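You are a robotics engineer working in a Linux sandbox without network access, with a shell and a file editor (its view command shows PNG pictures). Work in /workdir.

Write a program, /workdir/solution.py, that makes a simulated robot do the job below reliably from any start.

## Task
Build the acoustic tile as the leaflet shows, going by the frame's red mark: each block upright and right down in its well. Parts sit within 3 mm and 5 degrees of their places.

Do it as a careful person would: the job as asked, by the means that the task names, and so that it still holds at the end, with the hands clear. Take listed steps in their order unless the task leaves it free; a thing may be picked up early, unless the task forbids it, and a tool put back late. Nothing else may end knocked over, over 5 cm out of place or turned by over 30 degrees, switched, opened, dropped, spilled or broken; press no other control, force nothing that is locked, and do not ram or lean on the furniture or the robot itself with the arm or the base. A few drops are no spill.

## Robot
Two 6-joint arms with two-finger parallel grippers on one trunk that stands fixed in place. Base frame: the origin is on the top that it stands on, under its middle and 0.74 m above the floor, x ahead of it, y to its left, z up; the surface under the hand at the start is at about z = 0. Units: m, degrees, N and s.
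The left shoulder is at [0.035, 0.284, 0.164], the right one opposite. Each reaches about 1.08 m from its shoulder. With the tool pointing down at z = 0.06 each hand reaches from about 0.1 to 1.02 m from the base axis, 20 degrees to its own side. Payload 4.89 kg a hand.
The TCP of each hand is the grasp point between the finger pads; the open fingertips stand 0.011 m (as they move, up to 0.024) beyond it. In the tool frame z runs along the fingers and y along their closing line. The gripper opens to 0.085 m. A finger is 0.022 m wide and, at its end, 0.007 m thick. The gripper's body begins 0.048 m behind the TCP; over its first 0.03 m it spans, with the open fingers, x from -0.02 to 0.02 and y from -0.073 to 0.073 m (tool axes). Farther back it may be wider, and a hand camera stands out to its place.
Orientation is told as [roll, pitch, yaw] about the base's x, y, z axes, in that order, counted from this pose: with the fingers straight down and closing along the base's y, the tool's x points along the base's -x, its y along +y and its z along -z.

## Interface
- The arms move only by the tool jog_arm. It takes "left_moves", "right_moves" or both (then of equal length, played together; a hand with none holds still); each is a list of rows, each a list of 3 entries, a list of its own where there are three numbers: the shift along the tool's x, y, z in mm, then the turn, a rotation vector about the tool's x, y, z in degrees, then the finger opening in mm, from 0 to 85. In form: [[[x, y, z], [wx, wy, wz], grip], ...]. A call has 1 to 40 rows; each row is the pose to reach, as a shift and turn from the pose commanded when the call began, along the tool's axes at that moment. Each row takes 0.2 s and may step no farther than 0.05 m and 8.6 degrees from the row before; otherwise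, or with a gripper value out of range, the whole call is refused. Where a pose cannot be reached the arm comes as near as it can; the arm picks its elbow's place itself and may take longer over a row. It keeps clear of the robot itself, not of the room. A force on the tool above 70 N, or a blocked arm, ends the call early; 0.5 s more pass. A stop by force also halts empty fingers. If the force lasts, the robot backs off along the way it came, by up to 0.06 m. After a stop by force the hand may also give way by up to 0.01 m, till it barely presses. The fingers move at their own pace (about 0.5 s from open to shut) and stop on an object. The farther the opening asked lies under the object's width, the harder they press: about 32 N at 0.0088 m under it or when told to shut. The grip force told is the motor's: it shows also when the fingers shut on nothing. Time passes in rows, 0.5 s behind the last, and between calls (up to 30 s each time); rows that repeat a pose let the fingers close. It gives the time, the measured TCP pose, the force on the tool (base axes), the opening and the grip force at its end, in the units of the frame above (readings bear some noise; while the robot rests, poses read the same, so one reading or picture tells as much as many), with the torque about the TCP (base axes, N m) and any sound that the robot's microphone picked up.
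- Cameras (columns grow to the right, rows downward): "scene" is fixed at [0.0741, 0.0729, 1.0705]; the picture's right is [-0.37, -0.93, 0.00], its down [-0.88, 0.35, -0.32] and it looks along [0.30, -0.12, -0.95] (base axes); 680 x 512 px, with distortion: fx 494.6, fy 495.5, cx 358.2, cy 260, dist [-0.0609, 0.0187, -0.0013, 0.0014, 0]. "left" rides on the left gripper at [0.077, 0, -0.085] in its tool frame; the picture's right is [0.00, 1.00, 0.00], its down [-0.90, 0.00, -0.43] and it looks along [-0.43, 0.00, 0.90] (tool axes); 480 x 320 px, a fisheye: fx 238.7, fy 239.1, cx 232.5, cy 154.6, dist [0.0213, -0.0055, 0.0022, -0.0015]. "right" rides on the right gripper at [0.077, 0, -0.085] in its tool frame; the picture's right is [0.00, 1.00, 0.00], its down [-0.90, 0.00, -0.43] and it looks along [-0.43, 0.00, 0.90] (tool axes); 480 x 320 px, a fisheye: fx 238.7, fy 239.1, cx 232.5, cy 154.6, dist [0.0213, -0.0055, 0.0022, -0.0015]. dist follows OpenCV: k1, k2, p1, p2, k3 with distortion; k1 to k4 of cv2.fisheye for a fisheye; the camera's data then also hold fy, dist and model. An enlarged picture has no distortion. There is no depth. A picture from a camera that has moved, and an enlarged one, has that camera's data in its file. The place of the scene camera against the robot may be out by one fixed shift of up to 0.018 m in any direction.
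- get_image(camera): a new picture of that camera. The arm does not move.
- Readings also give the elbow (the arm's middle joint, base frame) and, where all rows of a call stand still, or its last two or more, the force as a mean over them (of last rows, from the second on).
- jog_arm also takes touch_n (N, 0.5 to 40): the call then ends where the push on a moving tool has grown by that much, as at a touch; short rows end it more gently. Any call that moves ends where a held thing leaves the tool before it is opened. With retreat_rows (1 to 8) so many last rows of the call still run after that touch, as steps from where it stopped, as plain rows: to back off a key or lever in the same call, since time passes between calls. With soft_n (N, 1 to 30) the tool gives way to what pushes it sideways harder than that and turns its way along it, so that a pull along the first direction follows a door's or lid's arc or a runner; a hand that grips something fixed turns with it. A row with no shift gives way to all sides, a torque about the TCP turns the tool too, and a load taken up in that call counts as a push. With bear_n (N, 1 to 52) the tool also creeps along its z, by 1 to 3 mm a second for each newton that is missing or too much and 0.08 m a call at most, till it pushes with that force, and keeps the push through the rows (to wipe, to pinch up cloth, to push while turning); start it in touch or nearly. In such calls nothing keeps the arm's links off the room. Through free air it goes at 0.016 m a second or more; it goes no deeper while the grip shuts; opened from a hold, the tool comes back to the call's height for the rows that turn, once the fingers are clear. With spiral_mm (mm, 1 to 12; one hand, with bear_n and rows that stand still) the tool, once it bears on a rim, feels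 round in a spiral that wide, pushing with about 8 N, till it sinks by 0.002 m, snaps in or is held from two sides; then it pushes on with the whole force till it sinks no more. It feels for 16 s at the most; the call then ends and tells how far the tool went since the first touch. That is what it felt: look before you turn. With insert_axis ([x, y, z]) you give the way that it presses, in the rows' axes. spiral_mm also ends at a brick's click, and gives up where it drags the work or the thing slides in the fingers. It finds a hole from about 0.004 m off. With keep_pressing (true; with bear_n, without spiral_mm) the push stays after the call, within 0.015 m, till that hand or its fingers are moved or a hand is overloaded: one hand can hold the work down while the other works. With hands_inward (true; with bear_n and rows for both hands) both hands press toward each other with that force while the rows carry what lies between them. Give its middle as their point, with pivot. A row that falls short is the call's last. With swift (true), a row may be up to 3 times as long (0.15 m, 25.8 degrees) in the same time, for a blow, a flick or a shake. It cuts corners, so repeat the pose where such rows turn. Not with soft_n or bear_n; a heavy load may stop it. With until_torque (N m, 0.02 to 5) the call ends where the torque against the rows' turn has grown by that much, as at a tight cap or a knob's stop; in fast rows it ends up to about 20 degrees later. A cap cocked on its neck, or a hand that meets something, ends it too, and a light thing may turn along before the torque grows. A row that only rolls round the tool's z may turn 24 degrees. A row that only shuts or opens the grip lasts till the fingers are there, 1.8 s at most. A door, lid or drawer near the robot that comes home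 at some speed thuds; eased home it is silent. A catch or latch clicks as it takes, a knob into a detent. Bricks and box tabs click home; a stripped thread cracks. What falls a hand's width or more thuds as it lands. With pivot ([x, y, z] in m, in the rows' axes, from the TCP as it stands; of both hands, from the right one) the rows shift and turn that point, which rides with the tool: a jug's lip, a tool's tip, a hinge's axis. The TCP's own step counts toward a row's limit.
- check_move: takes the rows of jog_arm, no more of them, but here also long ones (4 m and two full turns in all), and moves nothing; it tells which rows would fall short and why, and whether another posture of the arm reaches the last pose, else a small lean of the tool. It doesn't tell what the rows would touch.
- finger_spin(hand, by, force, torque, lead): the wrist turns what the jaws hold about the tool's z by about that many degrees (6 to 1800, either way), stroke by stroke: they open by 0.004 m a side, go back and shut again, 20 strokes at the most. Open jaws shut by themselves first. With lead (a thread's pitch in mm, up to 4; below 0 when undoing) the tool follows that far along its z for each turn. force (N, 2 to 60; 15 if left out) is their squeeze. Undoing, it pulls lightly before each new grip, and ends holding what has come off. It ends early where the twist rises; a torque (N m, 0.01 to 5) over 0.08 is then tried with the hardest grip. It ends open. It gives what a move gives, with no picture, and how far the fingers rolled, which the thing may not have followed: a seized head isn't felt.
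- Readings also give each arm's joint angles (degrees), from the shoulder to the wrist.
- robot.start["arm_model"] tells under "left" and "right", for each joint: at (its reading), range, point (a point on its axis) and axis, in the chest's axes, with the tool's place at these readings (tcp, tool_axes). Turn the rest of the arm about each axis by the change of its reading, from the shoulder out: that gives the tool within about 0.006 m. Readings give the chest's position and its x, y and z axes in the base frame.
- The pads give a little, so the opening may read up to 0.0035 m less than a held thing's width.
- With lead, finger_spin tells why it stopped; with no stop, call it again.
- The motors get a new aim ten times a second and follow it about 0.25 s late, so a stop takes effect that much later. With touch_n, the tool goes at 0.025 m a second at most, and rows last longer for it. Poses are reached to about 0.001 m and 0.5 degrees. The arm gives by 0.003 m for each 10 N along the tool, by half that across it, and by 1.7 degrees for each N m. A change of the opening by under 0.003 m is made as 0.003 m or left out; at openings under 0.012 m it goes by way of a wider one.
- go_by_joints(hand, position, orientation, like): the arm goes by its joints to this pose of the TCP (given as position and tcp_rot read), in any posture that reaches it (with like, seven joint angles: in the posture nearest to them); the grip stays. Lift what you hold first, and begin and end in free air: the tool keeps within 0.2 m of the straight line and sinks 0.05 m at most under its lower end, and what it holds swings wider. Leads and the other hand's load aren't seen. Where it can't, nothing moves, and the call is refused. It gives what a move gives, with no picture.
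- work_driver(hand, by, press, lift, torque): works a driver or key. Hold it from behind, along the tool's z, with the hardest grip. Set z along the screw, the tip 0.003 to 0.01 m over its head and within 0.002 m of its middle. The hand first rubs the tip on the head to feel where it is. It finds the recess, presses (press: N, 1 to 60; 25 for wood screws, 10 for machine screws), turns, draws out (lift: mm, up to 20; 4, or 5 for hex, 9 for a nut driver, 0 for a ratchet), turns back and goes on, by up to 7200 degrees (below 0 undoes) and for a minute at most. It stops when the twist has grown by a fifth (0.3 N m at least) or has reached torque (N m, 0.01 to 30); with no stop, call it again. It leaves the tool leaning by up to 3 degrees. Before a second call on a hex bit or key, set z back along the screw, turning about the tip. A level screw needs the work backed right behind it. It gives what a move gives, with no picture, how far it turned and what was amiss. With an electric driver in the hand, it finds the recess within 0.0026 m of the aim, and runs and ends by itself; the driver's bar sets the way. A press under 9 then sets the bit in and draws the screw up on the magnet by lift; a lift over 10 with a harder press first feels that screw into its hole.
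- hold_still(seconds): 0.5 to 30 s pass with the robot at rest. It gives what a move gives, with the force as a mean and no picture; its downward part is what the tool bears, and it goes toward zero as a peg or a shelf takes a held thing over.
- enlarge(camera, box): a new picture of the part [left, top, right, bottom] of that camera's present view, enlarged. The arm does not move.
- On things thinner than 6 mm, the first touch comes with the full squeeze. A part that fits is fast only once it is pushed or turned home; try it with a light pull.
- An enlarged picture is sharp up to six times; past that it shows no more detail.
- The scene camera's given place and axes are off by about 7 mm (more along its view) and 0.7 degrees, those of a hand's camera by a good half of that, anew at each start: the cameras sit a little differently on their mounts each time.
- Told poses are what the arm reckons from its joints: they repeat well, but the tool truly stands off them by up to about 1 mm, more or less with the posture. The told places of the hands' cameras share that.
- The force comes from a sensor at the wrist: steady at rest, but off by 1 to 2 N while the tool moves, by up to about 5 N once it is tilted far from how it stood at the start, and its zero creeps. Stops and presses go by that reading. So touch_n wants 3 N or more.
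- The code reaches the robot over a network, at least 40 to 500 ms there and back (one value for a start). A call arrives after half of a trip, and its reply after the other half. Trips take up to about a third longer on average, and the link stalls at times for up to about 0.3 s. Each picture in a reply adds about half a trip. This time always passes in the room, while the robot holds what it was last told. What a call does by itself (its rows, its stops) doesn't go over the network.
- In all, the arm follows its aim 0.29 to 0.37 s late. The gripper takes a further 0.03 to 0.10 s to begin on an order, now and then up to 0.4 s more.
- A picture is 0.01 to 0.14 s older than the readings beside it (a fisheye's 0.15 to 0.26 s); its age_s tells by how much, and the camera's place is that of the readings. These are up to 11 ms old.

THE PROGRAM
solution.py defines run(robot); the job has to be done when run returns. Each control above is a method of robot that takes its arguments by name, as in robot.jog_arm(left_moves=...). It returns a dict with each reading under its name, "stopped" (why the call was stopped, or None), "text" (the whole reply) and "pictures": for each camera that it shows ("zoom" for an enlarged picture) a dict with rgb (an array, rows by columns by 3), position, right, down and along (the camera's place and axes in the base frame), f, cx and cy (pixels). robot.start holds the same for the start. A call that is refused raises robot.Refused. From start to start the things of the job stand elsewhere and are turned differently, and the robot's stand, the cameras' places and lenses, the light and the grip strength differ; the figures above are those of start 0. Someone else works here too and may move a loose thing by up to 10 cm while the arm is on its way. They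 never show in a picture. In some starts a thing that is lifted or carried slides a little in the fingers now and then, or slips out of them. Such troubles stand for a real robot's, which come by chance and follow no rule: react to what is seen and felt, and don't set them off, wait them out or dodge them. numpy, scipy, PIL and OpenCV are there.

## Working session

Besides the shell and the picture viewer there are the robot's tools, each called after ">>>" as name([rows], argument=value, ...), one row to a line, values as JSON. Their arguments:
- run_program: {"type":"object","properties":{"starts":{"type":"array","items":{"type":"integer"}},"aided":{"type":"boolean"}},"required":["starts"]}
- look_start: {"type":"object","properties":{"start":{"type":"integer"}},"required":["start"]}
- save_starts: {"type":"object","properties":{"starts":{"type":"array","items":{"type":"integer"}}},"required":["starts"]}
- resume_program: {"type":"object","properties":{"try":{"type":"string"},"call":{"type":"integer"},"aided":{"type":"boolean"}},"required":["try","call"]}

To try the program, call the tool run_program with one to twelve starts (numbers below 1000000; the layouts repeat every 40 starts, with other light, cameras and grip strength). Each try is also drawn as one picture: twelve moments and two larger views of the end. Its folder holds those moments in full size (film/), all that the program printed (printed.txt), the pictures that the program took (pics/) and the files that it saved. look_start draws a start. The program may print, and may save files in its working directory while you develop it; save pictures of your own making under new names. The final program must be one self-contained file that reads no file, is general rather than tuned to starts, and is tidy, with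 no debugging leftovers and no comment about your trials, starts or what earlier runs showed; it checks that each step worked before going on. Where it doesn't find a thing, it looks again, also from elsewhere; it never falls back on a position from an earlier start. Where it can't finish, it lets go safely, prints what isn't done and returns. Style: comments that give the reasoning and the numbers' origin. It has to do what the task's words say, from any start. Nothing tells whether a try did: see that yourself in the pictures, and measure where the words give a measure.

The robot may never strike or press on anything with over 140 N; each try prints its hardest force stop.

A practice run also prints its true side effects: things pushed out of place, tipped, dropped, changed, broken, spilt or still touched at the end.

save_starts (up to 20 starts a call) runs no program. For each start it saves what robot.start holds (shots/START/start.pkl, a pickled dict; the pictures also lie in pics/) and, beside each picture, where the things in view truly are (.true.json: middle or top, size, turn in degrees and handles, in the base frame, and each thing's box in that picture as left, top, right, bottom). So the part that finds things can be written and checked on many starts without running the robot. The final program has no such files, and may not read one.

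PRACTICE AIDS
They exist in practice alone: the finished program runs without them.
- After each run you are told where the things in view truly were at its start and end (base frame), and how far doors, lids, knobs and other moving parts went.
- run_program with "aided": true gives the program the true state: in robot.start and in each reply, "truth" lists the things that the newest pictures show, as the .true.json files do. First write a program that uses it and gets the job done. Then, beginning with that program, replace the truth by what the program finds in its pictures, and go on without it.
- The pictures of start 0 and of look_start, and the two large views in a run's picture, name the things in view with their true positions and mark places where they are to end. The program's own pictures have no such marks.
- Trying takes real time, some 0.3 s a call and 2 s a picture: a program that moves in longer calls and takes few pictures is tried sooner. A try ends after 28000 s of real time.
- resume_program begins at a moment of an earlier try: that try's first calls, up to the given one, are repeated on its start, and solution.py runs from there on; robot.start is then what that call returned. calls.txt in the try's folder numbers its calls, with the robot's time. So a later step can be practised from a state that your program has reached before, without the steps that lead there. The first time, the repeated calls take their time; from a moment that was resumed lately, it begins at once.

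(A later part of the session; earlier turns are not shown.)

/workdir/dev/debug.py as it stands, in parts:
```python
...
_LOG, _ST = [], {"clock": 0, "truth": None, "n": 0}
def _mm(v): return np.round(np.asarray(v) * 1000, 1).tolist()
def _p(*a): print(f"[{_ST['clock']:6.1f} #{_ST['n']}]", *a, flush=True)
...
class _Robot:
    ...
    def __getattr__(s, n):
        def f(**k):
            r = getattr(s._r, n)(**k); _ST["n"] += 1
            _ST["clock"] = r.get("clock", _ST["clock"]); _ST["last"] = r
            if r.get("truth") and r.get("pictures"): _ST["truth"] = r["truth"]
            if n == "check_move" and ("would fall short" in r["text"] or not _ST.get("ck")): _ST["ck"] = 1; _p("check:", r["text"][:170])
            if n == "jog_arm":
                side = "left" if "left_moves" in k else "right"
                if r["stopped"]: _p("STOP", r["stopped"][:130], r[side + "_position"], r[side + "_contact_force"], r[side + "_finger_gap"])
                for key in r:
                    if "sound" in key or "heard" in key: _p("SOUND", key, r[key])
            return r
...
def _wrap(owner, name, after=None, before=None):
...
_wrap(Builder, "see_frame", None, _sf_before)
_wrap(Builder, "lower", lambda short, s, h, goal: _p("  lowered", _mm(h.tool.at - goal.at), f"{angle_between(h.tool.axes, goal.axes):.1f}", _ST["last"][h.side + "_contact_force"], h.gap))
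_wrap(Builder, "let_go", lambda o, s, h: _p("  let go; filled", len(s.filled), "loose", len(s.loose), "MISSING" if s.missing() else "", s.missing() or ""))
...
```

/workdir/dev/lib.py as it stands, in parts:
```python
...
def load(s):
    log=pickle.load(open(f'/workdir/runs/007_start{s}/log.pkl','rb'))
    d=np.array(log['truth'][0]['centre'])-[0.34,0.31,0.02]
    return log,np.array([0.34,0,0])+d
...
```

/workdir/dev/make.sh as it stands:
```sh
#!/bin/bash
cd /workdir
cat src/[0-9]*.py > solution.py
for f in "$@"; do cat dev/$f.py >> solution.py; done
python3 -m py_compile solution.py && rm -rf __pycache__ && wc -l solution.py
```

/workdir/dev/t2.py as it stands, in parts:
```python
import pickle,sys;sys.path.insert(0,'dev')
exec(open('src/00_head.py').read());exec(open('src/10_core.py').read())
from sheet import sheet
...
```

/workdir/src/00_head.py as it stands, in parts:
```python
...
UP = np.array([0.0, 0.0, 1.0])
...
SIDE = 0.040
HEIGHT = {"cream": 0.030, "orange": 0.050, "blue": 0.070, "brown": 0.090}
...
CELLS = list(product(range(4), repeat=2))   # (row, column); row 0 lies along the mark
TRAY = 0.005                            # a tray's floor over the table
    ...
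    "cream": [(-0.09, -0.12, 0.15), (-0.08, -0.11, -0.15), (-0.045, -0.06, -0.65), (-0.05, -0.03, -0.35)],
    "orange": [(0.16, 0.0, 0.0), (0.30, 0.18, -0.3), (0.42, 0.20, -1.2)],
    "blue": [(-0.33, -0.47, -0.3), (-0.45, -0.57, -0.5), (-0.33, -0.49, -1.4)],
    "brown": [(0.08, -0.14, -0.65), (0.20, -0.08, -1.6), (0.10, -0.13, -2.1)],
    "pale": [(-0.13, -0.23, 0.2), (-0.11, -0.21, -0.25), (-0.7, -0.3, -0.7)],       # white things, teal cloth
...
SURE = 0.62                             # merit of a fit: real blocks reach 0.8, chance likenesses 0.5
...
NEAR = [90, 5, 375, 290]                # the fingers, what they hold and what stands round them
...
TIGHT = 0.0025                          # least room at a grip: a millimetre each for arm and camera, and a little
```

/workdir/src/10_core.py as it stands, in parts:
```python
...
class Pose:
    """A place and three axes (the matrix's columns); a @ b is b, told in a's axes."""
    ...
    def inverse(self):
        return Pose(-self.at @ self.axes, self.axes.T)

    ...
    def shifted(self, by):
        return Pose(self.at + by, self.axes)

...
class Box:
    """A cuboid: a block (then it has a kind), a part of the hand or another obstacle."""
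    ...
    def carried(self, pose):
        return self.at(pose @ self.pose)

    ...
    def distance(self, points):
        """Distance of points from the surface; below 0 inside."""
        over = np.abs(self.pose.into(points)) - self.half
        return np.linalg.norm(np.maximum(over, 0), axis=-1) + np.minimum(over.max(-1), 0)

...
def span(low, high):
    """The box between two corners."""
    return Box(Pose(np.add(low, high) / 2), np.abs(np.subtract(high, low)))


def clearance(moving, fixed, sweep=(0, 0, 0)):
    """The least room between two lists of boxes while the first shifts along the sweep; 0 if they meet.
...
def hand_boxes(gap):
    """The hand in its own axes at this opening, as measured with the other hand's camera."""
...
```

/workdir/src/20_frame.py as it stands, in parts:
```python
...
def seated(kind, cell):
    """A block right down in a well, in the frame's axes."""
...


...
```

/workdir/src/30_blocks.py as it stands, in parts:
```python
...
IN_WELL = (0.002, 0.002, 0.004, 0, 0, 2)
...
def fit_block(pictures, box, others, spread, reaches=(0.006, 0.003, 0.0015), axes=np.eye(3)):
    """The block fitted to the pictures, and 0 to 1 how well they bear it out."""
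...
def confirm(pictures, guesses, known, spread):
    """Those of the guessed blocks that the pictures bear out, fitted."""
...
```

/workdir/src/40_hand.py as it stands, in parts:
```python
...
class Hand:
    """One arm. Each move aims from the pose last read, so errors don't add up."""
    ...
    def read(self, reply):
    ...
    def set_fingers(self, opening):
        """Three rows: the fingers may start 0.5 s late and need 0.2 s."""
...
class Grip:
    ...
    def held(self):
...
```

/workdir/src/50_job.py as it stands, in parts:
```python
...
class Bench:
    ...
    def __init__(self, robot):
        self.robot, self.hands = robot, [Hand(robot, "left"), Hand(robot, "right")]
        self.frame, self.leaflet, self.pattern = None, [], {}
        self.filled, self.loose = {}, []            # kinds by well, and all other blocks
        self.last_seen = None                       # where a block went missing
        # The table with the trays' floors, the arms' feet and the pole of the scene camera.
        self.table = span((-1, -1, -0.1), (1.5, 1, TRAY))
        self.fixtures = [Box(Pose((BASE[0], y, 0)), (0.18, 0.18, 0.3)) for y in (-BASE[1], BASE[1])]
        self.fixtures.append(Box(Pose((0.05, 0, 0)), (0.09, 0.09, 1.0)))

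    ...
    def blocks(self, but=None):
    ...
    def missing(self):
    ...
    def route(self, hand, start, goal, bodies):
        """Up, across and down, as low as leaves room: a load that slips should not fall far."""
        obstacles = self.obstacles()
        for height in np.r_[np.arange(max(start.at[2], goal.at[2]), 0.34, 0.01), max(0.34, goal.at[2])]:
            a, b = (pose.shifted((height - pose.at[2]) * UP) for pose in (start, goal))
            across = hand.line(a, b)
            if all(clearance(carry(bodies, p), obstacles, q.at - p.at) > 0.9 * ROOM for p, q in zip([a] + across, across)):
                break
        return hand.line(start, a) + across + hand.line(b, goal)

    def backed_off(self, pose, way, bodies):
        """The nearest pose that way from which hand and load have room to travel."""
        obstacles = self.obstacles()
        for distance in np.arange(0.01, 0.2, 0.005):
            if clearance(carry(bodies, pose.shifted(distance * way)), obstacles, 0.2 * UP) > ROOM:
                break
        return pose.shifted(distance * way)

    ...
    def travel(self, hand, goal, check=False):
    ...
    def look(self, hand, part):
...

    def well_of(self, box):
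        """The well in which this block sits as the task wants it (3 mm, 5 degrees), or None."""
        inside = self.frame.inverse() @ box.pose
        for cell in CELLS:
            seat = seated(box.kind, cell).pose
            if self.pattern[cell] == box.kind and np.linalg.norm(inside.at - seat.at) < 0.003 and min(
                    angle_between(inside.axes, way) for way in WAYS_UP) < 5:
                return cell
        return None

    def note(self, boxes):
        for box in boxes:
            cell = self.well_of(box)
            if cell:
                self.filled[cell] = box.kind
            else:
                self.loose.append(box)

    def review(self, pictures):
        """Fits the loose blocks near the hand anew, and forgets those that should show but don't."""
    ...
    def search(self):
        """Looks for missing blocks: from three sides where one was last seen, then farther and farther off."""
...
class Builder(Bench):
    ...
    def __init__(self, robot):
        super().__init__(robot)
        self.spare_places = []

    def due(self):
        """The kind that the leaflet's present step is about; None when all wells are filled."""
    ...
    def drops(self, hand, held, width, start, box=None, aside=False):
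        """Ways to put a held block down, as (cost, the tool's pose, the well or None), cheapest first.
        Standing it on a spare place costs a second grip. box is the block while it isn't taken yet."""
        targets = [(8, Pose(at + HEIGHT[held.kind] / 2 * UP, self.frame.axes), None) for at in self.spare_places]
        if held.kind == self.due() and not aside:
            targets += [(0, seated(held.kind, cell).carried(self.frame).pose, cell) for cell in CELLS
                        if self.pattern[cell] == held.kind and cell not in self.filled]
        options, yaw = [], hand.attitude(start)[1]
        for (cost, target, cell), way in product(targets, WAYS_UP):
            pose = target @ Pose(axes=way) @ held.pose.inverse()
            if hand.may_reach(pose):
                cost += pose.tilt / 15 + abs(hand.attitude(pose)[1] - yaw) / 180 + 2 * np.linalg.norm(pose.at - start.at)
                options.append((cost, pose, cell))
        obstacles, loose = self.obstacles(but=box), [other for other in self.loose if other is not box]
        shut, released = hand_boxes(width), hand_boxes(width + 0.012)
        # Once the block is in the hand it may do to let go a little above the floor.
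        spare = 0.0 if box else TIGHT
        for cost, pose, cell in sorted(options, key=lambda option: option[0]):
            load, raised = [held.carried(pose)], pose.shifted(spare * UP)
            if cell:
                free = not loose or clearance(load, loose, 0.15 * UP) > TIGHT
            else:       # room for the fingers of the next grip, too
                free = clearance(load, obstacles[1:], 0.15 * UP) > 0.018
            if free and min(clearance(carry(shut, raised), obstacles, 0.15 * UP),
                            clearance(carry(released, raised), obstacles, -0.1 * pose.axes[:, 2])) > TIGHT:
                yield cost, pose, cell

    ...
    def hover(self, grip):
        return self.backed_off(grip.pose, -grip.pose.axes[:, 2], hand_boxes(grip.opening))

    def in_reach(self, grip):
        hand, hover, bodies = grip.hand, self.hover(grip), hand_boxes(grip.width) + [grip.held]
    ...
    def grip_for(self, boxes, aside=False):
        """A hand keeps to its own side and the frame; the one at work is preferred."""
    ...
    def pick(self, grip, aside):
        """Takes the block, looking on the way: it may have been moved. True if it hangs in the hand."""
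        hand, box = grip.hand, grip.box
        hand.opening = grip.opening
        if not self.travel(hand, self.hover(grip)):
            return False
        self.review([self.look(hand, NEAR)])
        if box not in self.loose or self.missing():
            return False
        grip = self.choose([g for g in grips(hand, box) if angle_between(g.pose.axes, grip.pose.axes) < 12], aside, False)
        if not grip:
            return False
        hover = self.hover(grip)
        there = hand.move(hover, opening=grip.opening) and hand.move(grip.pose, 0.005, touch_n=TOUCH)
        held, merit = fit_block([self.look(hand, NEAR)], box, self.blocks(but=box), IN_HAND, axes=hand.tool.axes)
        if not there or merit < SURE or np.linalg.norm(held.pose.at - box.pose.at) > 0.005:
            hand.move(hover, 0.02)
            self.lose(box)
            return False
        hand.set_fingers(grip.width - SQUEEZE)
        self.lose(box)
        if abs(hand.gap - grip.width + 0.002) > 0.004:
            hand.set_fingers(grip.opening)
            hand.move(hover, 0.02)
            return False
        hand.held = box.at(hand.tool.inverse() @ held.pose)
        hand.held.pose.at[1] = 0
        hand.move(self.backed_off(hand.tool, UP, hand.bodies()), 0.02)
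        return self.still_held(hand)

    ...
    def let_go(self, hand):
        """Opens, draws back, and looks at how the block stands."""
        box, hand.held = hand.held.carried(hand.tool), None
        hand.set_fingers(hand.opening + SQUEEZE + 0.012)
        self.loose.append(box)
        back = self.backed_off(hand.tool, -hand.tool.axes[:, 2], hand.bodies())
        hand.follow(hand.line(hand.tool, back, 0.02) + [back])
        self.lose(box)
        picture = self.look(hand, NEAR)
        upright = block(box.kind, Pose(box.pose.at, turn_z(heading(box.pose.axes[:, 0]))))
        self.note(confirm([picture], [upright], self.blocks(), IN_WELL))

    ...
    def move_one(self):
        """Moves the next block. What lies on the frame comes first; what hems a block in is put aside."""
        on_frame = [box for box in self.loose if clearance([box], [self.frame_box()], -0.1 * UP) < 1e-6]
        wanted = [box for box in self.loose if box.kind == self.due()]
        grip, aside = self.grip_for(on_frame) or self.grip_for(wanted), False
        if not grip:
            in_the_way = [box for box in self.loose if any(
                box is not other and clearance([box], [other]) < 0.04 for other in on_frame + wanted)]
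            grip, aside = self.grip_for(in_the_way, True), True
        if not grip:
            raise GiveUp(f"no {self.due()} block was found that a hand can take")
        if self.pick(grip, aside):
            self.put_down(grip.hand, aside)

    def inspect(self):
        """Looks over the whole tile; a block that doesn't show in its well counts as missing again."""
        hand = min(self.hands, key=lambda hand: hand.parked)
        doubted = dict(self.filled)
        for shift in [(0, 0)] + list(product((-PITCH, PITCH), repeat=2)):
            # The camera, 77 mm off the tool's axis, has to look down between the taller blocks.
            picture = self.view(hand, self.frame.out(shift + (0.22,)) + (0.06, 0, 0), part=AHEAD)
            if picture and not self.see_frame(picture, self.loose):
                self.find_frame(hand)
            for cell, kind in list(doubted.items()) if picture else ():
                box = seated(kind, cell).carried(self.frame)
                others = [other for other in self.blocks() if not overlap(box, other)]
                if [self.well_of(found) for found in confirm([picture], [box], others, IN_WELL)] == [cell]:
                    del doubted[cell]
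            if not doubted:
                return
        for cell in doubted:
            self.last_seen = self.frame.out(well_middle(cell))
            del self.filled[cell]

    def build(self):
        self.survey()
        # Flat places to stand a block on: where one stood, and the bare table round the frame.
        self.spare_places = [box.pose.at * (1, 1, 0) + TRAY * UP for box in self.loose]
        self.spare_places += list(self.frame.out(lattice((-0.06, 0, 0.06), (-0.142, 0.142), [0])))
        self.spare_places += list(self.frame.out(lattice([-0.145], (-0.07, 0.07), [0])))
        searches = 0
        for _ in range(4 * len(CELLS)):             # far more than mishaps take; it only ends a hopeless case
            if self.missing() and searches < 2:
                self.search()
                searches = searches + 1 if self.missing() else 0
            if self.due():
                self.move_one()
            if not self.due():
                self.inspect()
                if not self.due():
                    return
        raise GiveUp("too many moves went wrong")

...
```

View /tmp/a.png

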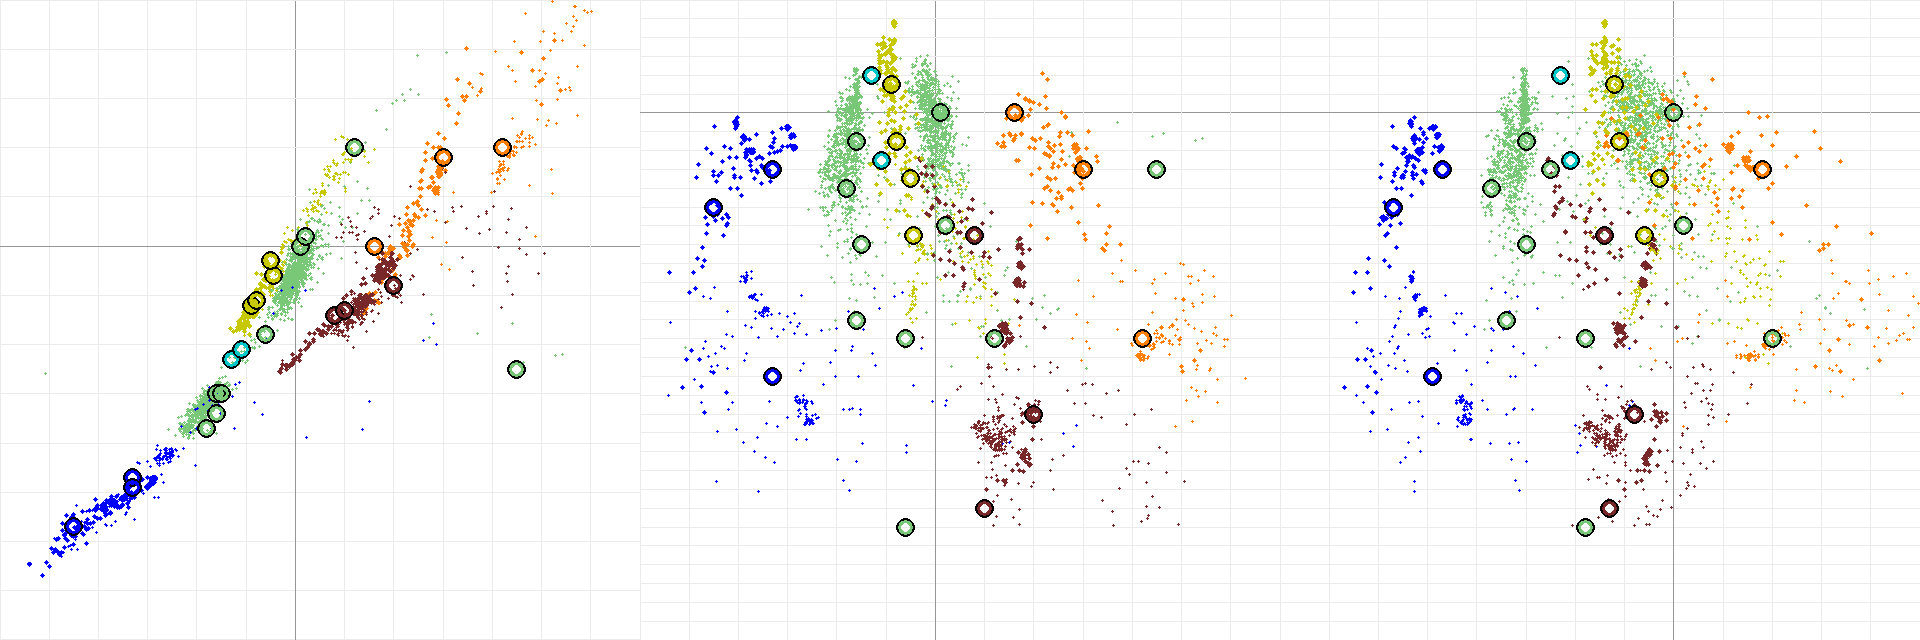

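```bash
cd /workdir && cp -r src /tmp/src_v1 && python3 - <<'EOF'
import re
def sub(fn,a,b):
    s=open(fn).read();assert s.count(a)==1,(fn,a,s.count(a));open(fn,'w').write(s.replace(a,b))
H='src/00_head.py';J='src/50_job.py'
sub(H,'"orange": [(0.16, 0.0, 0.0), (0.30','"orange": [(0.16, 0.0, 0.0), (0.14, -0.10, -0.15), (0.30')
sub(H,'"brown": [(0.08, -0.14, -0.65),','"brown": [(0.0, -0.22, -0.45), (0.08, -0.14, -0.7),')
sub(J,'''        self.fixtures = [Box(''','''        # Any block may be moved unseen, so the hands travel over the height of the tallest.
        self.headroom = span((-1, -1, -0.1), (1.5, 1, TRAY + max(HEIGHT.values())))
        self.fixtures = [Box(''')
sub(J,'''        obstacles = self.obstacles()
        for height in''','''        obstacles = self.obstacles() + [self.headroom]
        for height in''')
sub(J,'''    def backed_off(self, pose, way, bodies):
        """The nearest pose that way from which hand and load have room to travel."""
        obstacles = self.obstacles()
''','''    def backed_off(self, pose, way, bodies, more=()):
        """The nearest pose that way that leaves room round hand and load."""
        obstacles = self.obstacles() + list(more)
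''')
sub(J,'''hand_boxes(grip.opening))

    def in_reach''','''hand_boxes(grip.opening), [self.headroom])

    def in_reach''')
sub(J,'''    def well_of(self, box):
        """The well in which this block sits as the task wants it (3 mm, 5 degrees), or None."""
        inside = self.frame.inverse() @ box.pose
        for cell in CELLS:
            seat = seated(box.kind, cell).pose
            if self.pattern[cell] == box.kind and np.linalg.norm(inside.at - seat.at) < 0.003 and min(
''','''    def well_of(self, box, slack):
        """The well in which this block sits as the task wants it (3 mm, 5 degrees), or None.
        slack is what the view can't tell of its height."""
        inside = self.frame.inverse() @ box.pose
        for cell in CELLS:
            off = np.abs(inside.at - seated(box.kind, cell).pose.at)
            if self.pattern[cell] == box.kind and (off < 0.003 + slack * UP).all() and min(
''')
sub(J,'''    def note(self, boxes):
        for box in boxes:
            cell = self.well_of(box)''','''    def note(self, boxes, slack=0.003):
        for box in boxes:
            cell = self.well_of(box, slack)''')
sub(J,'''self.note(confirm([picture], [upright], self.blocks(), IN_WELL))''','''self.note(confirm([picture], [upright], self.blocks(), IN_WELL), slack=0)''')
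sub(J,'''        self.spare_places = []

''','''        self.spare_places, self.wanted = [], []     # wanted: the blocks of which one is to be moved next

''')
sub(J,'''        targets = [(8, Pose(at + HEIGHT[held.kind] / 2 * UP, self.frame.axes), None) for at in self.spare_places]
        if held.kind == self.due() and not aside:
            targets += [(0, seated(held.kind, cell).carried(self.frame).pose, cell) for cell in CELLS
                        if self.pattern[cell] == held.kind and cell not in self.filled]
''','''        obstacles, loose = self.obstacles(but=box), [other for other in self.loose if other is not box]
        targets = [(0, seated(held.kind, cell).carried(self.frame).pose, cell) for cell in CELLS
                   if self.pattern[cell] == held.kind == self.due() and cell not in self.filled and not aside]
        # A spare place is best with 40 mm round the block, for the fingers of the next grip.
        places, regrip = np.array(self.spare_places), 8 * bool(targets)
        rooms = np.min([other.distance(places + 0.02 * UP) for other in obstacles[1:]], 0) - SIDE / 2
        targets += [(regrip + 150 * max(0.04 - room, 0), Pose(at + HEIGHT[held.kind] / 2 * UP, self.frame.axes), None)
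                    for at, room in zip(places, rooms) if room > 0.018
                    and all(other.distance(at) > 0.08 for other in self.wanted if aside and other in loose)]
''')
sub(J,'''        obstacles, loose = self.obstacles(but=box), [other for other in self.loose if other is not box]
        shut, released''','''        shut, released''')
sub(J,'''            load, raised = [held.carried(pose)], pose.shifted(spare * UP)
            if cell:
                free = not loose or clearance(load, loose, 0.15 * UP) > TIGHT
            else:       # room for the fingers of the next grip, too
                free = clearance(load, obstacles[1:], 0.15 * UP) > 0.018
''','''            raised, others = pose.shifted(spare * UP), loose if cell else obstacles[1:]
            free = not others or clearance([held.carried(pose)], others, 0.15 * UP) > TIGHT
''')
sub(J,'''        self.review([self.look(hand, NEAR)])
        if box not in self.loose or self.missing():
            return False
''','''        known = len(self.loose)
        self.review([self.look(hand, NEAR)])
        if len(self.loose) < known:
            return False
''')
sub(J,'''        wanted = [box for box in self.loose if box.kind == self.due()]
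        grip, aside = self.grip_for(on_frame) or self.grip_for(wanted), False
        if not grip:
            in_the_way = [box for box in self.loose if any(
                box is not other and clearance([box], [other]) < 0.04 for other in on_frame + wanted)]
            grip, aside = self.grip_for(in_the_way, True), True
        if not grip:
''','''        due = [box for box in self.loose if box.kind == self.due() and box not in on_frame]
        self.wanted = on_frame + due
        grip, aside = self.grip_for(on_frame) or self.grip_for(due), False
        if not grip and self.wanted:
            apart = {box: clearance([box], self.wanted) for box in self.loose if box not in self.wanted}
            nearest = sorted((box for box in apart if apart[box] < 0.06), key=apart.get)
            grip, aside = next(filter(None, (self.grip_for([box], True) for box in nearest)), None), True
        if not grip:
''')
sub(J,'''                if [self.well_of(found) for found in confirm([picture], [box], others, IN_WELL)] == [cell]:
''','''                if fit_block([picture], box, others, (0.001,) * 3 + (0,) * 3, (0.0015,))[1] > SURE:
''')
sub(J,'''        searches = 0
        for _ in range(4 * len(CELLS)):             # far more than mishaps take; it only ends a hopeless case
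            if self.missing() and searches < 2:
                self.search()
                searches = searches + 1 if self.missing() else 0
            if self.due():
                self.move_one()
            if not self.due():
                self.inspect()
                if not self.due():
                    return
''','''        known, inspected = len(CELLS), False
        for _ in range(4 * len(CELLS)):             # far more than mishaps take; it only ends a hopeless case
            # A block that a search has missed is searched for again when the work can't go on without it.
            if self.missing() and (len(self.blocks()) < known or all(box.kind != self.due() for box in self.loose)):
                self.search()
                known = len(self.blocks())
            if self.due():
                self.move_one()
            elif inspected:
                return
            inspected = not self.due()
            if inspected:
                self.inspect()
''')
D='dev/debug.py'
sub(D,'''            _ST["clock"] = r.get("clock", _ST["clock"]); _ST["last"] = r
''','''            _ST["clock"] = r.get("clock", _ST["clock"]); _ST["last"] = r
            if _ST["clock"] > _ST.get("limit", 1000): raise RuntimeError("DEV ABORT")
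''')
sub(D,'''if r["stopped"]: _p("STOP", r["stopped"][:130],''','''if r["stopped"] and ("as much as was asked" not in r["stopped"] or not _ST.get("lowering")): _p("STOP", r["stopped"][:130],''')
sub(D,'''_wrap(Builder, "lower", lambda short, s, h, goal: _p(''','''_wrap(Builder, "lower", lambda *a: _ST.update(lowering=0), lambda *a: _ST.update(lowering=1))
_wrap(Builder, "lower", lambda short, s, h, goal: _p(''')
EOF
cat > dev/drops.py <<'EOF'


# ================================================================ DEV ONLY: deliberate slips
_ST["limit"] = 1500
_rng = np.random.default_rng()
_plan = {"todo": set(), "n": 0}
def _pd_before(s, hand, aside):
    if not _plan["n"]: _plan["todo"] = {int(4 * k + _rng.integers(4)) for k in range(4)}
    _plan["n"] += 1
    if len(s.filled) in _plan["todo"]:
        _plan["todo"].discard(len(s.filled)); _plan["armed"] = True
_wrap(Builder, "put_down", None, _pd_before)
_follow = Hand.follow
def _slip(h, path, opening=None, **k):
    if not _plan.pop("armed", False): return _follow(h, path, opening, **k)
    path = path[:36]; cut = int(_rng.integers(0, len(path))); part = (path + path[-1:] * 3)[:cut + 3]
    rows = h.rows(part)
    for row in rows[h.side + "_moves"][cut:]: row[2] += 25.0
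    h.read(h.robot.jog_arm(**rows)); h.set_fingers(h.opening); _p("FORCED SLIP at", _mm(part[cut].at), h.held.kind)
    return False
Hand.follow = _slip
EOF
sed -n '/def build/,/def finish/p' src/50_job.py; dev/make.sh debug; timeout 300 python3 dev/t15.py 0 1 2 | cut -c1-600
```

```text
    def build(self):
        self.survey()
        # Flat places to stand a block on: where one stood, and the bare table round the frame.
        self.spare_places = [box.pose.at * (1, 1, 0) + TRAY * UP for box in self.loose]
        self.spare_places += list(self.frame.out(lattice((-0.06, 0, 0.06), (-0.142, 0.142), [0])))
        self.spare_places += list(self.frame.out(lattice([-0.145], (-0.07, 0.07), [0])))
        known, inspected = len(CELLS), False
        for _ in range(4 * len(CELLS)):             # far more than mishaps take; it only ends a hopeless case
            # A block that a search has missed is searched for again when the work can't go on without it.
            if self.missing() and (len(self.blocks()) < known or all(box.kind != self.due() for box in self.loose)):
                self.search()
                known = len(self.blocks())
            if self.due():
                self.move_one()
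            elif inspected:
                return
            inspected = not self.due()
            if inspected:
                self.inspect()
        raise GiveUp("too many moves went wrong")

    def finish(self):
1404 solution.py
0 [ 0.34 -0.    0.  ] 5.6 rcr y6>-0 t0 d13 o49 r3 | rcr y-5>-0 t10 d11 o56 r19 | lcr y5>-0 t0 d13 o49 r3 | lcr y0>0 t10 d11 o56 r19 | lor y-2>-0 t0 d28 o56 r25 | lor y1>-0 t0 d28 o56 r25 | ror y-4>-0 t0 d28 o56 r25 | ror y4>-0 t0 d17 o56 r8 | rbl y0>-0 t0 d28 o56 r35 | rbl y5>-0 t0 d17 o56 r8 | lbl y1>-0 t0 d28 o56 r36 | lbl y4>-0 t0 d17 o56 r8 | lbr y3>-0 t0 d28 o56 r65 | lbr y-1>-0 t0 d28 o56 r65 | rbr y6>-0 t0 d28 o56 r17 | rbr y-2>-0 t0 d28 o56 r65
1 [0.34 0.05 0.  ] 5.8 rcr y6>0 t0 d13 o49 r3 | rcr y-5>-0 t10 d11 o56 r19 | lcr y5>-0 t0 d13 o49 r3 | lcr y0>-0 t10 d11 o56 r19 | lor y-2>-0 t0 d28 o56 r25 | lor y1>-0 t0 d28 o56 r25 | ror y-4>0 t0 d28 o56 r25 | ror y4>-0 t0 d17 o56 r8 | rbl y0>-0 t0 d28 o56 r35 | rbl y5>-0 t0 d17 o56 r8 | lbl y1>-0 t0 d28 o56 r36 | lbl y4>-0 t0 d17 o56 r8 | lbr y3>-0 t0 d28 o56 r65 | lbr y-15>-0 t0 d28 o56 r65 | rbr y6>-0 t0 d28 o56 r17 | rbr y-2>-0 t0 d28 o56 r65
2 [ 0.34 -0.    0.  ] 5.1 rcr y6>-0 t0 d13 o49 r3 | rcr y-5>-0 t10 d11 o56 r19 | lcr y5>-0 t0 d13 o49 r3 | lcr y0>0 t10 d11 o56 r19 | lor y-2>-0 t0 d28 o56 r25 | lor y1>-0 t0 d28 o56 r25 | ror y-4>-0 t0 d28 o56 r25 | ror y4>-0 t0 d17 o56 r8 | rbl y0>-0 t0 d28 o56 r35 | rbl y5>-0 t0 d17 o56 r8 | lbl y1>-0 t0 d28 o56 r36 | lbl y4>-0 t0 d17 o56 r8 | lbr y3>-0 t0 d28 o56 r65 | lbr y-1>-0 t0 d28 o56 r65 | rbr y6>-0 t0 d28 o56 r17 | rbr y-2>-0 t0 d28 o56 r65
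```

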